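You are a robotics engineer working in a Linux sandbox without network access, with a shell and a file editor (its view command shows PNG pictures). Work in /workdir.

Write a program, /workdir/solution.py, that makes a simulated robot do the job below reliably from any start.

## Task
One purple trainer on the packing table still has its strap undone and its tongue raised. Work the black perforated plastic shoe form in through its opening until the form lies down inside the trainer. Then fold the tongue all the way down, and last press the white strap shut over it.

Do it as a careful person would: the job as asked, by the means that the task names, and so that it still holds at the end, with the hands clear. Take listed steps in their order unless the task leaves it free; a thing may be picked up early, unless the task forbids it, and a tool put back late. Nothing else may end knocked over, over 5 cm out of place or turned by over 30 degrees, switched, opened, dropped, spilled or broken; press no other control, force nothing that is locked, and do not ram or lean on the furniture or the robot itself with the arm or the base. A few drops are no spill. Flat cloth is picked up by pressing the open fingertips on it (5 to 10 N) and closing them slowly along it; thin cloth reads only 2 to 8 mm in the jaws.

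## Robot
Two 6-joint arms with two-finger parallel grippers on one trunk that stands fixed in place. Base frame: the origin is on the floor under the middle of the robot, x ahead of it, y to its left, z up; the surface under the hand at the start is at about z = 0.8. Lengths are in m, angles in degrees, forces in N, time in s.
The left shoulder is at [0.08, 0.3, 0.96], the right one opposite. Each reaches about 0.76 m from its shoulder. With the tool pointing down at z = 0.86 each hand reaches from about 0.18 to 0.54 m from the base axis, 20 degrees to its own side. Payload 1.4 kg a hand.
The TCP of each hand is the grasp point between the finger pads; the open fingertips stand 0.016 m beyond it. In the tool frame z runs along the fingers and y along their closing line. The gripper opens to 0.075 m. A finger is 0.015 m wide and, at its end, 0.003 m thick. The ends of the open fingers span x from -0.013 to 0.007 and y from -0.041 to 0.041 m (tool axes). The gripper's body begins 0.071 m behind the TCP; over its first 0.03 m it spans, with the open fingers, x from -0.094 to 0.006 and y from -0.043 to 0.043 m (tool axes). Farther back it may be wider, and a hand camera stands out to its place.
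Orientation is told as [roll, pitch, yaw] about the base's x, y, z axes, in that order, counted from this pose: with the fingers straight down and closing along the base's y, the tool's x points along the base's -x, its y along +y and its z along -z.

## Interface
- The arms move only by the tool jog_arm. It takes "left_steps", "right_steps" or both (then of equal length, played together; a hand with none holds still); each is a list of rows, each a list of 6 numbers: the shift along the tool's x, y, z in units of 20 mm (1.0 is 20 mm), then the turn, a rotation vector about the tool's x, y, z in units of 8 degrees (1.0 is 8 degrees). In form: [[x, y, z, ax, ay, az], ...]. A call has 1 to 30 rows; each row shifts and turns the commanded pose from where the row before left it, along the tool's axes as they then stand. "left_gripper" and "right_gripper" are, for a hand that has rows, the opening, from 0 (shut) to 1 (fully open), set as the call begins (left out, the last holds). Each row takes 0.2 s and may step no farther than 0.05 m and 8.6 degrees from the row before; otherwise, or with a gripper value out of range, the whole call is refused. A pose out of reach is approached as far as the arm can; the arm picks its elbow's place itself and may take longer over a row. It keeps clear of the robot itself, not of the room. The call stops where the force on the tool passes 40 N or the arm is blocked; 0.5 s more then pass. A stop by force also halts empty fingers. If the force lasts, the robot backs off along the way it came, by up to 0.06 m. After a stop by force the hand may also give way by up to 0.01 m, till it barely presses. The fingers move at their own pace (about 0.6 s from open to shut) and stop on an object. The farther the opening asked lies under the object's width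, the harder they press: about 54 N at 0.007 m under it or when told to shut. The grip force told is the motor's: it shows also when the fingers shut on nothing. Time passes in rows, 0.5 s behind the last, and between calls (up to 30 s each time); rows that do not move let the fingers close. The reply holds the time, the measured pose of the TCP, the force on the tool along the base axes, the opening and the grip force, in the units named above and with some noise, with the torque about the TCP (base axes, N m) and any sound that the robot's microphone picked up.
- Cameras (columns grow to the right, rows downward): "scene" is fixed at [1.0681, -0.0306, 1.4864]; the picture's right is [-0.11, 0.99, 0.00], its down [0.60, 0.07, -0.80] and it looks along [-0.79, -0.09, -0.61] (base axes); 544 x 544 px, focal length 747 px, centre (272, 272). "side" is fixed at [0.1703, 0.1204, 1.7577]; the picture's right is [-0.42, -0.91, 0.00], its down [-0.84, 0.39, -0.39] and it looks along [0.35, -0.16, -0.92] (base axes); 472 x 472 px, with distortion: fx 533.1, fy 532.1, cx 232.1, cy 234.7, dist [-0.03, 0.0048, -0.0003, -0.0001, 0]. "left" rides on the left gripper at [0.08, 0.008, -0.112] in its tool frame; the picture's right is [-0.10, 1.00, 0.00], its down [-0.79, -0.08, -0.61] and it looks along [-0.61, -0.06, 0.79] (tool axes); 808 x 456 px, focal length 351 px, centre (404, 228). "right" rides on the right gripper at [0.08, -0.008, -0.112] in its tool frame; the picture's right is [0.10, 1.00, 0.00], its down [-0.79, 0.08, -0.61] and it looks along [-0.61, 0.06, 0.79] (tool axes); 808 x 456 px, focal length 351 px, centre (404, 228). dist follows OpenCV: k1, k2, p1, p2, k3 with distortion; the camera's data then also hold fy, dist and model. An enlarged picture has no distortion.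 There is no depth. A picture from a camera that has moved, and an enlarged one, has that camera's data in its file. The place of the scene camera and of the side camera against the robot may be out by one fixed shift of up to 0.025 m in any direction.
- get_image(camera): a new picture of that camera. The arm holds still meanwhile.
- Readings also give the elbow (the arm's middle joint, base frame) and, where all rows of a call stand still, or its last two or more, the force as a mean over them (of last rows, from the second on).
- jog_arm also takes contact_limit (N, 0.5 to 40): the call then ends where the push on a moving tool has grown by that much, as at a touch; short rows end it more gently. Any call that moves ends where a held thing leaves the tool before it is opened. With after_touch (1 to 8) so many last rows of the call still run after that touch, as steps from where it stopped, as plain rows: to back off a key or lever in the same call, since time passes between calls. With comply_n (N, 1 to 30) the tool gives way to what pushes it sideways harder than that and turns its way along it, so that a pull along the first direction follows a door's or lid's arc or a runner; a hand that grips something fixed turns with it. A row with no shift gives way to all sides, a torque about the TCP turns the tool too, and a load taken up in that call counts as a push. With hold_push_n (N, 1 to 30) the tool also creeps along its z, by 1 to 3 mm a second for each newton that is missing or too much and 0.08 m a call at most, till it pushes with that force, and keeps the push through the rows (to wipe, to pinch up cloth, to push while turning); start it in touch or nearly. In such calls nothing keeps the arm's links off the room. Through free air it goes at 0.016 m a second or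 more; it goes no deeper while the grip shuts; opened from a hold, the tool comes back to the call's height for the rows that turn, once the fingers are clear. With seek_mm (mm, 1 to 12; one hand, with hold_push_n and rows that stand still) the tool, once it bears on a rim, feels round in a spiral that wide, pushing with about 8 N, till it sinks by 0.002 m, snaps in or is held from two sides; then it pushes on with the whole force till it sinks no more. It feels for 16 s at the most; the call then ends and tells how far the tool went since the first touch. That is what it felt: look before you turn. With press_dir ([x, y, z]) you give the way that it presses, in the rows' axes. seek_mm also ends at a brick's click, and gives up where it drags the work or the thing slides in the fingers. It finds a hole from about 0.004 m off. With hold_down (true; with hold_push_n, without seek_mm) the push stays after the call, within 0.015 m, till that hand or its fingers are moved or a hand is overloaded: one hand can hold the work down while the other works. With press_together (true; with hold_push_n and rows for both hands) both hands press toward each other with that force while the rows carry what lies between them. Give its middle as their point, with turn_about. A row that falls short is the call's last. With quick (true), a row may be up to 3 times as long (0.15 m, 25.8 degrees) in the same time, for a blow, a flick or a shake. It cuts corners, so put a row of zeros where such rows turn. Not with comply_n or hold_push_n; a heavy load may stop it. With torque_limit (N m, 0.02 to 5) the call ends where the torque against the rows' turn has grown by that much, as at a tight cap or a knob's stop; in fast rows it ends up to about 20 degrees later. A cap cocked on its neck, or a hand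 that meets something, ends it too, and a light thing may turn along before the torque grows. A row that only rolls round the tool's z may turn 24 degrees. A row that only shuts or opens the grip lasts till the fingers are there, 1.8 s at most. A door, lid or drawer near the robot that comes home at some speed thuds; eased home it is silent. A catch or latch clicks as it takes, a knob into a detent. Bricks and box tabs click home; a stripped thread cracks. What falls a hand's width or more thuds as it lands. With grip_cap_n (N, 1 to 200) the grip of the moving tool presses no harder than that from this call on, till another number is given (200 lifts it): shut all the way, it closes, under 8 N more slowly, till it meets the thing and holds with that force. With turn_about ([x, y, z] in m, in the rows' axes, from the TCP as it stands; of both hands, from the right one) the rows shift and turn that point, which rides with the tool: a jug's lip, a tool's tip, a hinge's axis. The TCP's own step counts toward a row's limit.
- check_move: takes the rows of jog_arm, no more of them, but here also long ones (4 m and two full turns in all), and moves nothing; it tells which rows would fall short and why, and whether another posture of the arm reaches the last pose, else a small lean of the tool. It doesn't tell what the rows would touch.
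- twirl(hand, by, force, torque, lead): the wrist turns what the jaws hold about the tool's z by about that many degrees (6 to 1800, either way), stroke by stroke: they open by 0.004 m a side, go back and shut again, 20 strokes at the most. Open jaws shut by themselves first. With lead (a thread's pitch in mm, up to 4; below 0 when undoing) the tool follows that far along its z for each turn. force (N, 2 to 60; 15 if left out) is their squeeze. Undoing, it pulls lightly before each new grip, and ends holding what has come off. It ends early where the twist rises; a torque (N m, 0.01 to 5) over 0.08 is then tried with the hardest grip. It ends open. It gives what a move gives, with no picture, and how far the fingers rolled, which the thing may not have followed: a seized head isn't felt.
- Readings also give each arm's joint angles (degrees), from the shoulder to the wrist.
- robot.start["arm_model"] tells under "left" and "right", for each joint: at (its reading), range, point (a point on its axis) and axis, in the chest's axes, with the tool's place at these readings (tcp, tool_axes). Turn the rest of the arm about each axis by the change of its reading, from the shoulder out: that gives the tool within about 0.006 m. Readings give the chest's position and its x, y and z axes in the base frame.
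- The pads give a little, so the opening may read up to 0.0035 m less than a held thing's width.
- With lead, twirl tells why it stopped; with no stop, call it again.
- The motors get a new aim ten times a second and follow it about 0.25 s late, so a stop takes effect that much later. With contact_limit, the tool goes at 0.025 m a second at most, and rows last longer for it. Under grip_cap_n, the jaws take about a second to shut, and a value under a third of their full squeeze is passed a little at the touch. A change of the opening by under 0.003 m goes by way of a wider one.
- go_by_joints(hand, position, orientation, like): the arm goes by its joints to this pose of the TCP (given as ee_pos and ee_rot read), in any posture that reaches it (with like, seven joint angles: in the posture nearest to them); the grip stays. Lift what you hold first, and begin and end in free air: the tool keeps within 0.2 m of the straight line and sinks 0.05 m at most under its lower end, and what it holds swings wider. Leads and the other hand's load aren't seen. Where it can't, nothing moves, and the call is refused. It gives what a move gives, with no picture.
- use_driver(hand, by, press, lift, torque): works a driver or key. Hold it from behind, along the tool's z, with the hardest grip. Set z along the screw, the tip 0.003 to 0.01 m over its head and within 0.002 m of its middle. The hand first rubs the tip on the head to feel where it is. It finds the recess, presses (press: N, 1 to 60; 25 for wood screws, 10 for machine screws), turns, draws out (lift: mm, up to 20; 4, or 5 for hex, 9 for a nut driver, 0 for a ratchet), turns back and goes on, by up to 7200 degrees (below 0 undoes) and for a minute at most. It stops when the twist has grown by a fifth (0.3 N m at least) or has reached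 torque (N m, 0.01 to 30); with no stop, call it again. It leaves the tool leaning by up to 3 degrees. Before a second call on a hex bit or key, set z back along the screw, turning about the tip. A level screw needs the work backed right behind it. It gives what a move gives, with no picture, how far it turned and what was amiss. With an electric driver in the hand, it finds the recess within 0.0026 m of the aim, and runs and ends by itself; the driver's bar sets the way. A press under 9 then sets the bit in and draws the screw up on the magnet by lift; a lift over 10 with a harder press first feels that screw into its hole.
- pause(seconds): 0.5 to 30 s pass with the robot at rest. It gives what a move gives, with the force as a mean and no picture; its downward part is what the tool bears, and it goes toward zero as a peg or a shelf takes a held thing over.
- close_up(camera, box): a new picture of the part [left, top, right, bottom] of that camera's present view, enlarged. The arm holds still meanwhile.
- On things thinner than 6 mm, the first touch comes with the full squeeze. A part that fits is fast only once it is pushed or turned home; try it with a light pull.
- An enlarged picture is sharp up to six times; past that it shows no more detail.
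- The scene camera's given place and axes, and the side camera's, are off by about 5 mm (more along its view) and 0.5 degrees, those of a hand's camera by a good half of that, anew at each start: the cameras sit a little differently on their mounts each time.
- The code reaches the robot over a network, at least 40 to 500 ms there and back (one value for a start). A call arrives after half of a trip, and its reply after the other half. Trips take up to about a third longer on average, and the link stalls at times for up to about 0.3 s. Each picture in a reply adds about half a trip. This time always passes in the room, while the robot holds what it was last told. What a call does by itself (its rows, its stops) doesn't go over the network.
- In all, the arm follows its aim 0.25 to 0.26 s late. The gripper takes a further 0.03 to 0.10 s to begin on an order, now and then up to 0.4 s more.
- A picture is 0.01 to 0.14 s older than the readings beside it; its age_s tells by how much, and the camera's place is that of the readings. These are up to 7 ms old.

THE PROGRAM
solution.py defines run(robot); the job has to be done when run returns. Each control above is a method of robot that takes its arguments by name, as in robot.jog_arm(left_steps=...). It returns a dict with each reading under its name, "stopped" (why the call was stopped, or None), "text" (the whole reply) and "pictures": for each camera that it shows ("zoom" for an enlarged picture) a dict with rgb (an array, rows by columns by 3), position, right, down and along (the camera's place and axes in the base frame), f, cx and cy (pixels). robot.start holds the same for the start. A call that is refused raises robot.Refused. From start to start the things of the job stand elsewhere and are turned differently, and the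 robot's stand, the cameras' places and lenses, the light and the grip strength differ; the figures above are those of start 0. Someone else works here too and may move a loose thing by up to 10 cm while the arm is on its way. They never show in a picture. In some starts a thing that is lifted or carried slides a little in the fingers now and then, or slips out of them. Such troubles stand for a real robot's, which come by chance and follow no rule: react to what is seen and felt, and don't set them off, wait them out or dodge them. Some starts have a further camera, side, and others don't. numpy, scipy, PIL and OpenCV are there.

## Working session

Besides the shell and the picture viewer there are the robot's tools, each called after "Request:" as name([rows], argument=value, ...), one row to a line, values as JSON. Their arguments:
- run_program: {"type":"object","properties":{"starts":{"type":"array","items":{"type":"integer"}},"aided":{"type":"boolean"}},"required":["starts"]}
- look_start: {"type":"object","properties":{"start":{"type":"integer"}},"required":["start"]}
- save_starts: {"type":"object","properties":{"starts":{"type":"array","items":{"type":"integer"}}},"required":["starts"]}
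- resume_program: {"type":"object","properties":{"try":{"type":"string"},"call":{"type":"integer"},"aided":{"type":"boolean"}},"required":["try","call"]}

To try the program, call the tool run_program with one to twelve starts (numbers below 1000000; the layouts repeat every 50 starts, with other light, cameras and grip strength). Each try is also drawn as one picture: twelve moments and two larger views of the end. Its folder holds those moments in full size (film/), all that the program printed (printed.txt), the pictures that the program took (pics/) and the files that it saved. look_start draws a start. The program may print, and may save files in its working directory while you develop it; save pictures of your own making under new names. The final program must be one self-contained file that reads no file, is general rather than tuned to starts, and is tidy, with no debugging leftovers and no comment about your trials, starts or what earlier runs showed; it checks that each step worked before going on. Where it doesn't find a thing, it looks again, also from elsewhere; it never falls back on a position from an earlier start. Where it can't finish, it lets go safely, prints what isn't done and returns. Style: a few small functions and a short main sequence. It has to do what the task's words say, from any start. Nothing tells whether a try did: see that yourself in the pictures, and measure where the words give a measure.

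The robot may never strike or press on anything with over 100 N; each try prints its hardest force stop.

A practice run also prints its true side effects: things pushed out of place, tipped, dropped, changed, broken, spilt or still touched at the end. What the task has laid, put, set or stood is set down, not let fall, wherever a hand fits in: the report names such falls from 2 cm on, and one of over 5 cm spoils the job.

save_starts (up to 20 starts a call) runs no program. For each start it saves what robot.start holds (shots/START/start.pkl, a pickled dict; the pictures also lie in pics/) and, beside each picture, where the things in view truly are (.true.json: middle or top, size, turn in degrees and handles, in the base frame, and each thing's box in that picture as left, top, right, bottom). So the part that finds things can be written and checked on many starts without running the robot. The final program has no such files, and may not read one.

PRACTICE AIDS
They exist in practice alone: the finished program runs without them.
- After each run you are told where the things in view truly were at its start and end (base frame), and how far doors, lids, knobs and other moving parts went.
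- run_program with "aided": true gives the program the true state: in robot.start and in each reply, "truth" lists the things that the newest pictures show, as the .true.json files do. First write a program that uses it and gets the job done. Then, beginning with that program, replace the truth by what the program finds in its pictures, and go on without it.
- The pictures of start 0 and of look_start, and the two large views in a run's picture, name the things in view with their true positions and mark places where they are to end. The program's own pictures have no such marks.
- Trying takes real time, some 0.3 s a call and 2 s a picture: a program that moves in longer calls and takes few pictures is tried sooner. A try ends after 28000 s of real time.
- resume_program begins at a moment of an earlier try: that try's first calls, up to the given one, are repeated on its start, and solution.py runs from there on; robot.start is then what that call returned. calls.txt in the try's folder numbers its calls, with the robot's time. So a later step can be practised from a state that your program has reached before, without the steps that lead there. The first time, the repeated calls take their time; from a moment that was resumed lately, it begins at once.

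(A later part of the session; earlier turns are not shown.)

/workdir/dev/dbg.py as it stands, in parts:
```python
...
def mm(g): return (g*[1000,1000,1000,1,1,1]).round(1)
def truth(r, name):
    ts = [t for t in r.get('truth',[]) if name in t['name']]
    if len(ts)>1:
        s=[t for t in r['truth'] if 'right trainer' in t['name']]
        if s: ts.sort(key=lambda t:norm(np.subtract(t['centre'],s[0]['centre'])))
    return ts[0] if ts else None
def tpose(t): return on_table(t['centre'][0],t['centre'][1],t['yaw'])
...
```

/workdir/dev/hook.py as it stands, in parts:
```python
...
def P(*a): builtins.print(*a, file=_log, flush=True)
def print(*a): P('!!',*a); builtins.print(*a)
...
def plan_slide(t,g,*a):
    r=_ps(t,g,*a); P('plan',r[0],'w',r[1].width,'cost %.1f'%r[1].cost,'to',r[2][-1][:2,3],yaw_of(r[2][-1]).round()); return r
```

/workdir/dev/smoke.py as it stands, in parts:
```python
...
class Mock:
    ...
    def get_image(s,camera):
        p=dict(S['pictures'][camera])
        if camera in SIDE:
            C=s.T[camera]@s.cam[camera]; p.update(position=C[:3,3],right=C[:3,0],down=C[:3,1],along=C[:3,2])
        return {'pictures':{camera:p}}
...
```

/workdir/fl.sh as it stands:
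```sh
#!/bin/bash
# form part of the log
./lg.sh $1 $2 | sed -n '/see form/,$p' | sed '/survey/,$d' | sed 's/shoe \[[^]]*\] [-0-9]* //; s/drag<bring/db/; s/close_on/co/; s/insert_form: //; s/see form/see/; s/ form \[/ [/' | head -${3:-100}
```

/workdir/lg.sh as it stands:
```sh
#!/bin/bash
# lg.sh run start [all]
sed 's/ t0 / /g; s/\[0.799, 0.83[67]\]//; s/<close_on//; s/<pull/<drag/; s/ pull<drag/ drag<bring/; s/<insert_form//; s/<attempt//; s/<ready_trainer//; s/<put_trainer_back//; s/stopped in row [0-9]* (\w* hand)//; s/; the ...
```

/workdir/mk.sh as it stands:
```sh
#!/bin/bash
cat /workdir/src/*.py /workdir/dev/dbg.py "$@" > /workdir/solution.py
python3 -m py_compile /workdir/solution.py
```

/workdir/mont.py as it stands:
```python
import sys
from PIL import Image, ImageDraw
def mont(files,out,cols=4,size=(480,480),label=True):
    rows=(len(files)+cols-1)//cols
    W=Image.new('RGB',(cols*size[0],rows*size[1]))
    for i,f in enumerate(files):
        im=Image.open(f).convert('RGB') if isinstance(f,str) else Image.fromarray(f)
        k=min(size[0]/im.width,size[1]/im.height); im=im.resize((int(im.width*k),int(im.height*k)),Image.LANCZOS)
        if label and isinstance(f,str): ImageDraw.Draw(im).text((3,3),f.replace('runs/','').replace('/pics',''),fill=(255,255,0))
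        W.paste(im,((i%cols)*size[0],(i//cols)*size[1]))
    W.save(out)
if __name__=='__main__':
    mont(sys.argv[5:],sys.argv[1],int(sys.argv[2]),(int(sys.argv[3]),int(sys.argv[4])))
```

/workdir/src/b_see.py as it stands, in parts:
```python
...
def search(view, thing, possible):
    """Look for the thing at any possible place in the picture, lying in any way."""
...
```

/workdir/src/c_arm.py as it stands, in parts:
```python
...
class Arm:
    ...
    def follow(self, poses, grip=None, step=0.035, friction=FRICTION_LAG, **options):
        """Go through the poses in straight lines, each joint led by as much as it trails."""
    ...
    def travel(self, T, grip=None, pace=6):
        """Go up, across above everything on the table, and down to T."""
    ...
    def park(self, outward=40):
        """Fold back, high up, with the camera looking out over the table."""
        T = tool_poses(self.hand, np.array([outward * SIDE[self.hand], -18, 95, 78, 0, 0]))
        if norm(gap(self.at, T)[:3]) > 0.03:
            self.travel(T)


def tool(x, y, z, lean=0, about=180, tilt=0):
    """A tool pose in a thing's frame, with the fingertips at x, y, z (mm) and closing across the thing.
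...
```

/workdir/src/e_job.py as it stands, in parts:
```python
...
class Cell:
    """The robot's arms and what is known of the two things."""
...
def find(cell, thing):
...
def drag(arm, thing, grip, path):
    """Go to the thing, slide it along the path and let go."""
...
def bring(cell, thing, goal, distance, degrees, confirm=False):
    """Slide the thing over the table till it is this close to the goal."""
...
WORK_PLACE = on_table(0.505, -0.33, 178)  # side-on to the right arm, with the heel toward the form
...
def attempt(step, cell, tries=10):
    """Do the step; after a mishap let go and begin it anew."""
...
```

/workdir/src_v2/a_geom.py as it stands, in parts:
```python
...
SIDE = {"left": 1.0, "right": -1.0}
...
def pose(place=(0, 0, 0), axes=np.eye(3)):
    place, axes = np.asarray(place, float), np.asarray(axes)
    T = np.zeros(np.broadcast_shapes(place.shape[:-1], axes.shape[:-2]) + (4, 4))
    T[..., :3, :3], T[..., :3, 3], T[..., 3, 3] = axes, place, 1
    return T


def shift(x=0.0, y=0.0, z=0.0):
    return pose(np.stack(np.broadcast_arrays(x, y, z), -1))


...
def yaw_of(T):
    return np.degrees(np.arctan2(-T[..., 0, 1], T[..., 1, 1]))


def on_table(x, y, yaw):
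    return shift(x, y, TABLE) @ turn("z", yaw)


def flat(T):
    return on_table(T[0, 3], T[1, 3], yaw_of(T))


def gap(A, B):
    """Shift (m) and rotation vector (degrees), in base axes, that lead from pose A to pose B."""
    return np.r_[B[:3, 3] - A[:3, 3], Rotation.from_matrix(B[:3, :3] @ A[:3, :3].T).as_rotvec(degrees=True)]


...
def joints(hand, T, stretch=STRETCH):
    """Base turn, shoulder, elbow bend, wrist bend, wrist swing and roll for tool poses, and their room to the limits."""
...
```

```bash
cd /workdir && cat > dev/e31.py <<'E'

def tform(cell):
    for cam in ('side','scene'):
        if cam in cell.robot.start['pictures']:
            r=cell.robot.get_image(camera=cam); t=truth(r,'form')
            if t: return tpose(t),truth(r,'card')
    return None,None
def run(robot):
    cell=Cell(robot); form=cell.form
    rng=np.random.default_rng(int(abs(robot.start['left_ee_pos'][0])*1e4))
    attempt(lambda c:bring(c,c.trainer,WORK_PLACE,.03,12),cell)
    for k in range(7):
        cell.park(); F,card=tform(cell)
        form.lost=True; form.failed_grips=()
        try:
            find(cell,form)
            if form.pose[0,3]>FAR_OUT:
                hand,grip,path=plan_slide(form,shift(x=0.5-form.pose[0,3])@flat(form.pose))
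                drag(getattr(cell,hand),form,grip,path); cell.park(); G,card2=tform(cell)
                P('TRIAL',F[:2,3],yaw_of(F).round(),hand,'w',grip.width,'cost %.1f'%grip.cost,'->',G[:2,3],yaw_of(G).round(),'err',mm(gap(G,form.pose))[[0,1,5]],'card',card and card2 and np.subtract(card2['centre'],card['centre'])[:2])
        except Unfinished as e: P('TRIAL',F[:2,3],yaw_of(F).round(),e)
        if k==6: break
        a=rng.uniform(-42,42); flip=rng.integers(2); y=rng.uniform(.03,.22); x=rng.uniform(.62,.655+.2*y)
        goal=on_table(x,y,a+180*flip); side=1 if flip else -1; d=(x-.53)/np.cos(np.radians(a))
        start=goal@shift(x=side*d)
        if start[1,3]<-.02: goal=shift(y=-.02-start[1,3])@goal; start=goal@shift(x=side*d)
        form.lost=True
        def place(cell):
            bring(cell,form,start,.02,10); cell.park(); F,_=tform(cell)
            G=lambda x,z:F@tool(side*x,0,z,35,90*side)
            hand=max(SIDE,key=lambda h:joints(h,G(33-1000*d,12))[1]); arm=getattr(cell,hand)
            arm.travel(G(60,70),.045); arm.follow([G(60,14),G(33-1000*d,14),G(60-1000*d,14),G(60-1000*d,70)],step=.012)
        attempt(place,cell,3)
    cell.park()
E
./mk.sh dev/hook.py dev/e31.py
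```

```text
(no output)
```

Request:
run_program(starts=[36,86,186], aided=true)

```text
start 36: the program ran to its end; ended at 804 s after 350 calls; force stops 0; side effects: shoe p was pushed out of place; picture: runs/080_start36/film.png
truly, at the start (base frame, m): small shoe form middle [0.685, 0.215, 0.818], turned 9.0 degrees; small purple right trainer middle [0.513, -0.096, 0.852], turned -18.0 degrees; shoe tongue middle [0.524, -0.065, 0.903], turned to 75.0 degrees (shut 0.0, open 75.0); hook-and-loop strap middle [0.457, -0.075, 0.882], turned to 88.0 degrees (shut 0.0, open 88.0); inner side of the collar middle [0.476, -0.119, 0.871], turned to -0.0 degrees (shut 0.0, open 28.0); outer side of the collar middle [0.53, -0.137, 0.871], turned to -0.0 degrees (shut 0.0, open 28.0); strap end middle [0.438, -0.068, 0.936], turned to 70.4 degrees (shut 0.0, open 70.0); check card middle [0.78, 0.24, 0.8], turned -88.0 degrees; crepe rubber block middle [0.76, 0.11, 0.81], turned -78.0 degrees; outer side of the collar middle [0.815, -0.329, 0.871], turned to -0.0 degrees (shut 0.0, open 28.0); inner side of the collar middle [0.82, -0.385, 0.871], turned to -0.0 degrees (shut 0.0, open 28.0)
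truly, at the end (base frame, m): small shoe form middle [0.481, 0.214, 0.818], turned 177.0 degrees; small purple right trainer middle [0.508, -0.326, 0.852], turned 177.0 degrees; shoe tongue middle [0.505, -0.359, 0.903], turned to 75.0 degrees (shut 0.0, open 75.0); hook-and-loop strap middle [0.567, -0.332, 0.882], turned to 88.0 degrees (shut 0.0, open 88.0); outer side of the collar middle [0.48, -0.291, 0.871], turned to -0.0 degrees (shut 0.0, open 28.0); inner side of the collar middle [0.537, -0.294, 0.871], turned to -0.0 degrees (shut 0.0, open 28.0); strap end middle [0.587, -0.333, 0.936], turned to 70.4 degrees (shut 0.0, open 70.0)
truly, parts that move: shoe tongue turns from 0 (shut) to 75 (open) degrees: 75 at the start, 75 to 75 on the way, 75 at the end; hook-and-loop strap turns from 0 (shut) to 88 (open) degrees: 88 at the start, 88 to 88 on the way, 88 at the end; inner side of the collar turns from 0 (shut) to 28 (open) degrees: -0 at the start, -0 to -0 on the way, -0 at the end; outer side of the collar turns from 0 (shut) to 28 (open) degrees: -0 at the start, -0 to -0 on the way, -0 at the end; strap end turns from 0 (shut) to 70 (open) degrees: 70.4 at the start, 70.4 to 70.4 on the way, 70.4 at the end; outer side of the collar turns from 0 (shut) to 28 (open) degrees: -0 at the start, -0 to -0 on the way, -0 at the end; inner side of the collar turns from 0 (shut) to 28 (open) degrees: -0 at the start, -0 to -0 on the way, -0 at the end; inner side of the collar turns from 0 (shut) to 28 (open) degrees: -0 at the start, -0 to -0 on the way, -0 at the end
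place: the shoe form is not where it was

start 86: the program ran to its end; ended at 877 s after 382 calls; force stops 0; side effects: shoe p was pushed out of place; picture: runs/080_start86/film.png
truly, at the start (base frame, m): small shoe form middle [0.685, 0.215, 0.818], turned 9.0 degrees; small purple right trainer middle [0.513, -0.096, 0.852], turned -18.0 degrees; shoe tongue middle [0.524, -0.065, 0.903], turned to 75.0 degrees (shut 0.0, open 75.0); hook-and-loop strap middle [0.457, -0.075, 0.882], turned to 88.0 degrees (shut 0.0, open 88.0); inner side of the collar middle [0.476, -0.119, 0.871], turned to -0.0 degrees (shut 0.0, open 28.0); outer side of the collar middle [0.53, -0.137, 0.871], turned to -0.0 degrees (shut 0.0, open 28.0); strap end middle [0.438, -0.068, 0.936], turned to 70.4 degrees (shut 0.0, open 70.0); check card middle [0.78, 0.24, 0.8], turned -88.0 degrees; crepe rubber block middle [0.76, 0.11, 0.81], turned -78.0 degrees; outer side of the collar middle [0.815, -0.329, 0.871], turned to -0.0 degrees (shut 0.0, open 28.0)
truly, at the end (base frame, m): small shoe form middle [0.483, 0.241, 0.818], turned -179.0 degrees; small purple right trainer middle [0.503, -0.325, 0.852], turned 176.0 degrees; shoe tongue middle [0.5, -0.358, 0.903], turned to 75.0 degrees (shut 0.0, open 75.0); hook-and-loop strap middle [0.562, -0.331, 0.882], turned to 88.0 degrees (shut 0.0, open 88.0); outer side of the collar middle [0.476, -0.29, 0.871], turned to -0.0 degrees (shut 0.0, open 28.0); inner side of the collar middle [0.532, -0.293, 0.871], turned to -0.0 degrees (shut 0.0, open 28.0); strap end middle [0.582, -0.333, 0.936], turned to 70.4 degrees (shut 0.0, open 70.0)
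truly, parts that move: shoe tongue turns from 0 (shut) to 75 (open) degrees: 75 at the start, 75 to 75 on the way, 75 at the end; hook-and-loop strap turns from 0 (shut) to 88 (open) degrees: 88 at the start, 88 to 88 on the way, 88 at the end; inner side of the collar turns from 0 (shut) to 28 (open) degrees: -0 at the start, -0 to 2 on the way, -0 at the end; outer side of the collar turns from 0 (shut) to 28 (open) degrees: -0 at the start, -0 to -0 on the way, -0 at the end; strap end turns from 0 (shut) to 70 (open) degrees: 70.4 at the start, 70.4 to 70.4 on the way, 70.4 at the end; outer side of the collar turns from 0 (shut) to 28 (open) degrees: -0 at the start, -0 to -0 on the way, -0 at the end; shoe tongue turns from 0 (shut) to 75 (open) degrees: 75 at the start, 75 to 75 on the way, 75 at the end; strap end turns from 0 (shut) to 70 (open) degrees: 70.4 at the start, 70.4 to 70.4 on the way, 70.4 at the end
place: the shoe form is not where it was

start 186: the program ran to its end; ended at 768 s after 348 calls; force stops 0; side effects: shoe p was pushed out of place; picture: runs/080_start186/film.png
truly, at the start (base frame, m): small shoe form middle [0.685, 0.215, 0.818], turned 9.0 degrees; small purple right trainer middle [0.513, -0.096, 0.852], turned -18.0 degrees; shoe tongue middle [0.524, -0.065, 0.903], turned to 75.0 degrees (shut 0.0, open 75.0); hook-and-loop strap middle [0.457, -0.075, 0.882], turned to 88.0 degrees (shut 0.0, open 88.0); inner side of the collar middle [0.476, -0.119, 0.871], turned to -0.0 degrees (shut 0.0, open 28.0); outer side of the collar middle [0.53, -0.137, 0.871], turned to -0.0 degrees (shut 0.0, open 28.0); strap end middle [0.438, -0.068, 0.936], turned to 70.4 degrees (shut 0.0, open 70.0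); check card middle [0.78, 0.24, 0.8], turned -88.0 degrees; crepe rubber block middle [0.76, 0.11, 0.81], turned -78.0 degrees; outer side of the collar middle [0.815, -0.329, 0.871], turned to -0.0 degrees (shut 0.0, open 28.0)
truly, at the end (base frame, m): small shoe form middle [0.501, 0.123, 0.818], turned 17.0 degrees; small purple right trainer middle [0.503, -0.332, 0.852], turned 177.0 degrees; shoe tongue middle [0.501, -0.365, 0.903], turned to 75.0 degrees (shut 0.0, open 75.0); hook-and-loop strap middle [0.563, -0.337, 0.882], turned to 88.0 degrees (shut 0.0, open 88.0); outer side of the collar middle [0.476, -0.297, 0.871], turned to -0.0 degrees (shut 0.0, open 28.0); inner side of the collar middle [0.532, -0.3, 0.871], turned to -0.0 degrees (shut 0.0, open 28.0); strap end middle [0.583, -0.339, 0.936], turned to 70.4 degrees (shut 0.0, open 70.0)
truly, parts that move: shoe tongue turns from 0 (shut) to 75 (open) degrees: 75 at the start, 75 to 75 on the way, 75 at the end; hook-and-loop strap turns from 0 (shut) to 88 (open) degrees: 88 at the start, 88 to 88 on the way, 88 at the end; inner side of the collar turns from 0 (shut) to 28 (open) degrees: -0 at the start, -0 to 8 on the way, -0 at the end; outer side of the collar turns from 0 (shut) to 28 (open) degrees: -0 at the start, -0 to -0 on the way, -0 at the end; strap end turns from 0 (shut) to 70 (open) degrees: 70.4 at the start, 70.4 to 70.4 on the way, 70.4 at the end; outer side of the collar turns from 0 (shut) to 28 (open) degrees: -0 at the start, -0 to -0 on the way, -0 at the end; outer side of the collar turns from 0 (shut) to 28 (open) degrees: -0 at the start, -0 to -0 on the way, -0 at the end; outer side of the collar turns from 0 (shut) to 28 (open) degrees: -0 at the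 start, -0 to -0 on the way, -0 at the end
```

```bash
cd /workdir && for s in 36 86 186; do ./lg.sh 080 $s | grep 'TRIAL\|RESTATE\|left the tool' | sed 's/shoe \[[^]]*\] [-0-9]* //'; echo; done
```

```text
TRIAL [.685 .215] 9 the form is not where it was
TRIAL [.622 .121] -159 left w .0515 cost 1.8 -> [0.5 .112] -157 err [3.5 -6.4 -2.2] card None
TRIAL [.632 .107] 40 left w .0515 cost 1.8 -> [0.5 .101] 40 err [3.7 -6.6 0.8] card None
TRIAL [.653 .208] 39 left w .0515 cost 1.8 -> [.499 .202] 41 err [5.7 -6.4 -1.1] card None
TRIAL [.646 .068] -153 left w .0515 cost 5.8 -> [.501 .06 ] -152 err [1.8 -6.3 -2.1] card None
TRIAL [.655 .12 ] -160 left w .0515 cost 5.8 -> [.501 .113] -160 err [3.4 -6.3 -0.8] card None
TRIAL [.668 .205] 175 left w .04 cost 4.2 -> [.481 .214] 177 err [17.9 -21.4 -2.9] card None

TRIAL [.685 .215] 9 the form is not where it was
TRIAL [.622 .127] -157 left w .0515 cost 1.8 -> [.501 .15 ] -155 err [-1.9 -7 -2 ] card None
TRIAL [.628 .12 ] 39 left w .0515 cost 1.8 -> [.496 .144] 40 err [4.9 -6.6 -1 ] card None
TRIAL [.654 .21 ] 39 left w .0515 cost 1.8 -> [.502 .222] 38 err [2.5 -0.5 -0.1] card None
RESTATE [-13.1 4 -22.1 -1.2 -4.2 -0.5] [-0.7 -0.2 -1.4 -0.1 -0.1 0 ]
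TRIAL [.644 .076] -151 left w .0515 cost 5.8 -> [.505 .097] -147 err [-3.6 -5.3 -4.4] card None
TRIAL [.66 .137] -161 left w .04 cost 5 -> [.478 .153] -162 err [23.1 0.2 1.5] card None
TRIAL [.67 .201] 177 left w .04 cost 4.6 -> [.483 .241] -179 err [17.6 -23.2 -3.9] card None

RESTATE [2.7 -2.7 9.7 -0.4 -1.3 0.1] [0.7 -0.7 7.6 -0.2 -0.7 0.2]
TRIAL [.685 .215] 9 left w .04 cost 4.2 -> [.494 .186] 13 err [7.9 31.2 -2.7] card None
TRIAL [.639 .083] -158 left w .0515 cost 2.8 -> [.504 .091] -158 err [1.2 -6.6 -0.1] card None
TRIAL [.625 .137] -21 left w .04 cost 4.1 -> [.491 .144] -16 err [15.1 -6.2 -4.2] card None
RESTATE [3 -2.1 7.3 -0.5 -1 -0.3] [1.4 -0.8 4.8 -0.3 -0.7 -0.2]
TRIAL [.649 .129] 157 left w .04 cost 4.1 -> [0.5 .173] 151 err [-0.4 -39.2 6.2] card None
TRIAL [.631 .136] 143 left w .04 cost 4 -> [.528 .198] 128 err [-27.5 -58.8 15.6] card None
TRIAL [.636 .09 ] -6 left w .04 cost 4.1 -> [.484 .084] -9 err [17.2 7.3 4.1] card None
TRIAL [.625 .118] 17 left w .0515 cost 1.8 -> [.501 .123] 17 err [0.2 -2.6 1.1] card None
```

```bash
cd /workdir && ./fl.sh 080 36 22; ./fl.sh 080 86 8;./fl.sh 080 186 10; cd runs/080_start36;  python3 /workdir/mont.py /tmp/m.png 2 606 342 d06_form.png d08_form.png; grep -h -B6 'RESTATE' ../080_start86/log.txt | cut -c1-110
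```

```text
 see 1.00 [-9.3 -13 -0.3 -0 0 0.9]
plan left w .04 cost 4.2 to [0.5 .202] 10.0
 see 1.00 [8.4 -3.6 4.7 0.8 -0.2 1.3]
 see .82 [0.2 -3.3 25.5 -26.8 176.6 -16.1]
67s l reach<drag [1.2 0.1 2.2] w70 F1 | [-143 -570 18] y-169 
68s l reach<drag [-0.3 -1 -2.4] w70 F1 | [-129 -624 18] y-171 
 see .12 [27.1 -81.7 4.6 0.8 -0.3 2.5]
TRIAL [.685 .215] 9 the form is not where it was
 see .90 [-9.2 -13.9 -0.2 -0 0 0.5]
plan left w .04 cost 4.1 to [.51 .05] -42.0
 see .96 [8.5 -1.5 4.4 2.9 0.2 2.3]
 see .79 [1.8 -0.6 23.5 -15.1 177.3 -15.7]
 see .91 [6.5 -0.7 5.3 2.8 0.2 4.4]
95s l co<drag [2.5 -0.2 6.2] w70 F3 | [-126 -621 18] y-168 
96s l co<drag [0.6 0.3 1.9] w70 F0 | [-125 -621 18] y-167 
100s l grip<drag [0.2 0.6 -1.4] w40 F0 | [-121 -613 18] y-166 
108s l db [4.4 7 10.8] w40 F2 | [3 -493 18] y163 
111s l grip<db [-0.5 2.9 13 ] w70 F8 | 
plan left w .0515 cost 0.4 to [.53 .079] -156.0
 see .32 [-37.6 -141.8 -9.8 -0 0 -10.3]
 see .24 [-39.3 -134.9 8.1 -88.9 -153.3 16.8]
 see Zform .23 [-34.5 -143 -18 -0 -0 -10.2]
 see .93 [7.8 16.9 -0.3 -0 0 0.8]
plan left w .04 cost 4.6 to [0.5 .232] 10.0
 see 1.00 [7 -4.4 5.6 -2.2 -0.5 -2 ]
 see .82 [2.1 -3.2 23.4 -29.6 176.3 -16.4]
67s l drag<run [0.8 0.2 -2.5] w70 F1 | [-154 -604 18] y-164 
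68s l reach<drag [-2.2 1.2 -2.3] w70 F-0 | [-156 -610 18] y-163 
 see .14 [-18.6 -59.3 5.3 -2.2 -0.6 -5.3]
TRIAL [.685 .215] 9 the form is not where it was
 see .90 [-11.5 2.3 -0.3 -0 0 1.2]
plan left w .04 cost 4.2 to [0.5 .217] 10.0
RESTATE [2.7 -2.7 9.7 -0.4 -1.3 0.1] [0.7 -0.7 7.6 -0.2 -0.7 0.2]
 see 1.00 [6.2 -2.7 7.7 2.7 1.1 3.6]
 see .81 [1.9 -1 24.2 -22 176.2 -19.8]
 see .95 [4.8 -3.4 6.5 2.7 1.1 4.9]
72s l co<drag [3.8 0.6 8.9] w70 F-0 | [-150 -554 18] y-166 
73s l co<drag [0.6 -0.4 4.7] w70 F-0 | [-149 -554 18] y-166 
77s l grip<drag [0.3 0 -0.6] w40 F1 | [-148 -544 18] y-164 
81s l db [9.9 -1 11.1] w40 F1 | [27 -516 18] y-164 
   see shoe form 0.44 [   9.   -17.5   10.1   95.2 -150.8  -13.4]
   see shoe form 0.96 [ 3.8 -5.5  5.5 -1.2 -0.4  0.2]
658s l grip<close_on<pull [-0.7 -0.5  3.8] w49 F1  | shoe [0.503, -0.325, 0.852] 176.0 t0 form [-114. -411.   
661s l pull<drag [13.5 -5.6 16.8] w43 F0  | shoe [0.503, -0.325, 0.852] 176.0 t0 form [  16. -417.   22.] y36 
662s l pull<drag [12.9 -5.7 16.7] w43 F0  | shoe [0.503, -0.325, 0.852] 176.0 t0 form [  30. -421.   22.] y37 
664s l grip<drag<run [15.  -6.  18.2] w75 F0  | shoe [0.503, -0.325, 0.852] 176.0 t0 form [  27. -421.   18.] 
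RESTATE [-13.1   4.  -22.1  -1.2  -4.2  -0.5] [-0.7 -0.2 -1.4 -0.1 -0.1  0. ]
```

View /tmp/m.png

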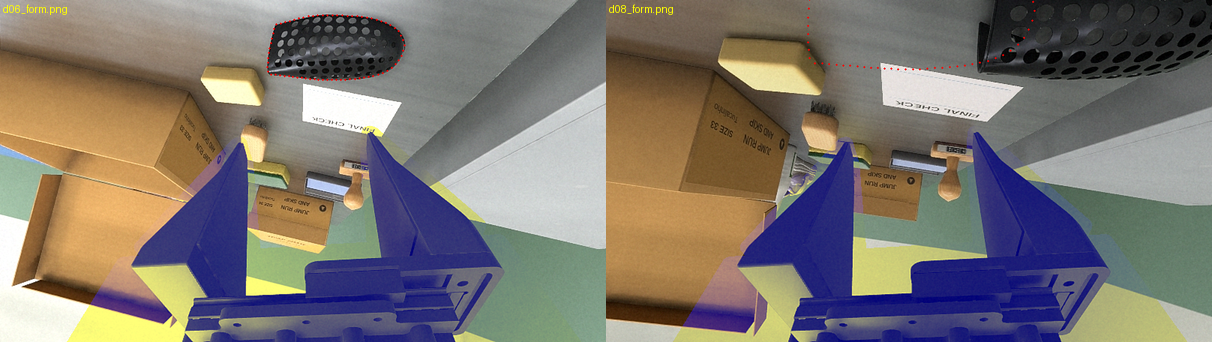

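```bash
cd /workdir && cat > lagstat.py <<'E'
import glob,re,sys,numpy as np
for f in sorted(sum((glob.glob(f'/workdir/runs/{r}_*/log.txt') for r in sys.argv[1:]),[])):
    o=[]
    for l in open(f):
        if l.startswith('plan'): p=l.split(); tag=p[1][0]+{'0.04':'H','0.0515':'f','0.011':'t','0.063':'W'}[p[3]]
        m=re.search(r'grip<drag<\S* \[([^\]]*)\]',l)
        if m: v=[float(x) for x in m.group(1).split()]; o.append('%s%d/%d'%(tag,np.hypot(*v[:2]),v[2]))
        if 'RESTATE' in l: o.append('R')
        if 'left the tool' in l: o.append('slip')
        if 'force on the tool' in l: o.append('FORCE')
        if l.startswith('!!'): o.append('!')
    print(f.split('/')[-2],' '.join(o))
E
python3 lagstat.py 074 075 077 079 080
```

```text
074_start22 rt1/0 lf3/7 lf0/3 rt4/4
074_start25 rt1/-2 slip lf7/1 lf5/15 ! rf10/11 rW3/1 rW2/0
074_start28 rt1/-1 lf3/6 slip rW5/1
074_start29 rt1/-1 slip lf9/3 ! slip lf1/0 rf8/12 ! rt2/-1 rt6/11 ! ! ! ! ! ! ! ! ! ! !
074_start78 rt1/0 lf3/6 slip rW5/1
074_start79 rt2/-1 ! lf4/8 lf1/3 ! rt1/0 rt9/12 ! ! ! ! ! ! ! ! ! ! !
075_start129 rt2/-1 slip lf0/0 lf3/5 slip rt5/0
075_start29 rt2/-1 slip lf10/4 lf11/13 slip lf0/-1 slip lf1/0 rf19/12 ! rt2/-4 rf22/13 slip rt6/3
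075_start4 rt1/0 rt0/-1 lf6/4 lf6/12 lf6/11 ! rf5/5 rW18/15 R
075_start5 rt6/1 rt2/0 lf5/4 lf3/7 slip rW14/1 rt7/2
077_start30 rt1/-1 rt5/0 lf0/2 lf5/9 rW7/2 rW5/4 ! ! ! ! ! ! ! ! ! ! !
077_start35 rt4/0 ! lf3/7 lf1/3 rt7/0
077_start36 rt4/1 lH11/7 ! lH11/8 ! lH11/16 lf0/1 ! lf3/1 ! lf0/2 ! lf3/2 ! lf1/10 rf3/6 ! rf5/5 rf13/13 lf5/12 rt2/0
077_start39 rt3/-2 rt2/0 lf5/9 rW2/0 rt6/0
079_start136 rt3/2 ! lf16/12 slip lf1/-2 rf15/6 lf14/13 R slip rt2/2
079_start36 rt3/1 lH9/6 ! lH10/4 ! FORCE lH8/3 lf2/7 ! lH5/4 ! lH15/20 lf15/16 lf3/13 R rt3/0
079_start80 slip rt0/0 ! rt7/5 rt7/0 slip lf0/0 slip lf0/0 ! lf8/11 rW6/3 rt3/4
079_start86 rt4/0 lH10/7 ! lH3/3 ! lH7/10 lf7/10 lf16/15 R slip rt0/0
080_start186 rt3/0 R lH11/11 lf3/6 lf4/8 lf6/4 lf5/4 lH4/5 R lf3/8 lf1/4 lH7/8 lf5/6 lH23/20 lf3/6 lH22/21 lf2/5 lf8/5
080_start36 rt7/2 lH2/13 ! lf10/9 lf3/4 lf2/6 lf2/8 lf5/5 lf4/6 lf4/5 lf1/6 lf2/8 lf2/4 lf5/5 lf9/8 lf7/6 lH10/12
080_start86 rt6/0 lH8/9 ! lf5/8 lf4/6 lf5/3 lf6/12 lf3/15 lf6/5 lf2/5 lf5/4 lf13/12 lf2/8 lf16/18 R lf2/5 lH8/11 lf1/6 lH11/10
```

```bash
cd /workdir && ./mk.sh dev/hook.py && cat brief.sh summ.py | head -40
```

```text
#!/bin/bash
# brief.sh run : one compact block per start
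for d in /workdir/runs/$1_start*; do s=${d##*start}; echo "== $s: $(/workdir/lg.sh $1 $s | awk '
/^ see/{printf "%s%s ", substr($2,1,1), ($3=="form"?$4:$3)}
/grip<drag \[/{match($0,/w[0-9]+/); printf "%s%s ", toupper($2), substr($0,RSTART+1,RLENGTH-1)}
/grip<pick_form/{printf "PICK "}
/^(seat|tongue|strap) /{printf "%s=%d ", $1,$2}
/^colour/{printf "%s ", $2}
/^RESTATE/{printf "RESTATE "}
/passed its limit/{printf "FORCE "}
/left the tool/{printf "SLIP "}
/^!!/{sub(/^!! [a-z_]*: /,""); printf "<%s> ", $0}')"; /workdir/lg.sh $1 $s | grep 'shoe' | tail -1 | cut -d'|' -f2; done
import json,glob,pickle,sys
import numpy as np
for s in range(50):
    T={}
    for f in glob.glob(f'shots/{s}/pics/*.true.json'):
        for t in json.load(open(f))['things']:
            T[(t['name'],tuple(t['centre']))]=t
    if not T: continue
    d=pickle.load(open(f'shots/{s}/start.pkl','rb'))
    print('==',s,list(d['pictures']),d['left_ee_pos'],d['right_ee_pos'],d['chest position'],'scene',d['pictures']['scene']['position'],d['pictures']['scene']['f'],d['pictures']['scene']['rgb'].shape,d['pictures']['left']['f'])
    for (n,c),t in sorted(T.items()):
        if 'form' in n or 'trainer' in n or 'box' in n: print('   ',n,c,t.get('size'),t.get('yaw'),t.get('tilt'),t.get('foot_top_z'))
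        if ('tongue' in n or 'strap' in n) and t['now']>5: print('       ',n,c,t['pivot'],t['axis'],t['now'])
```

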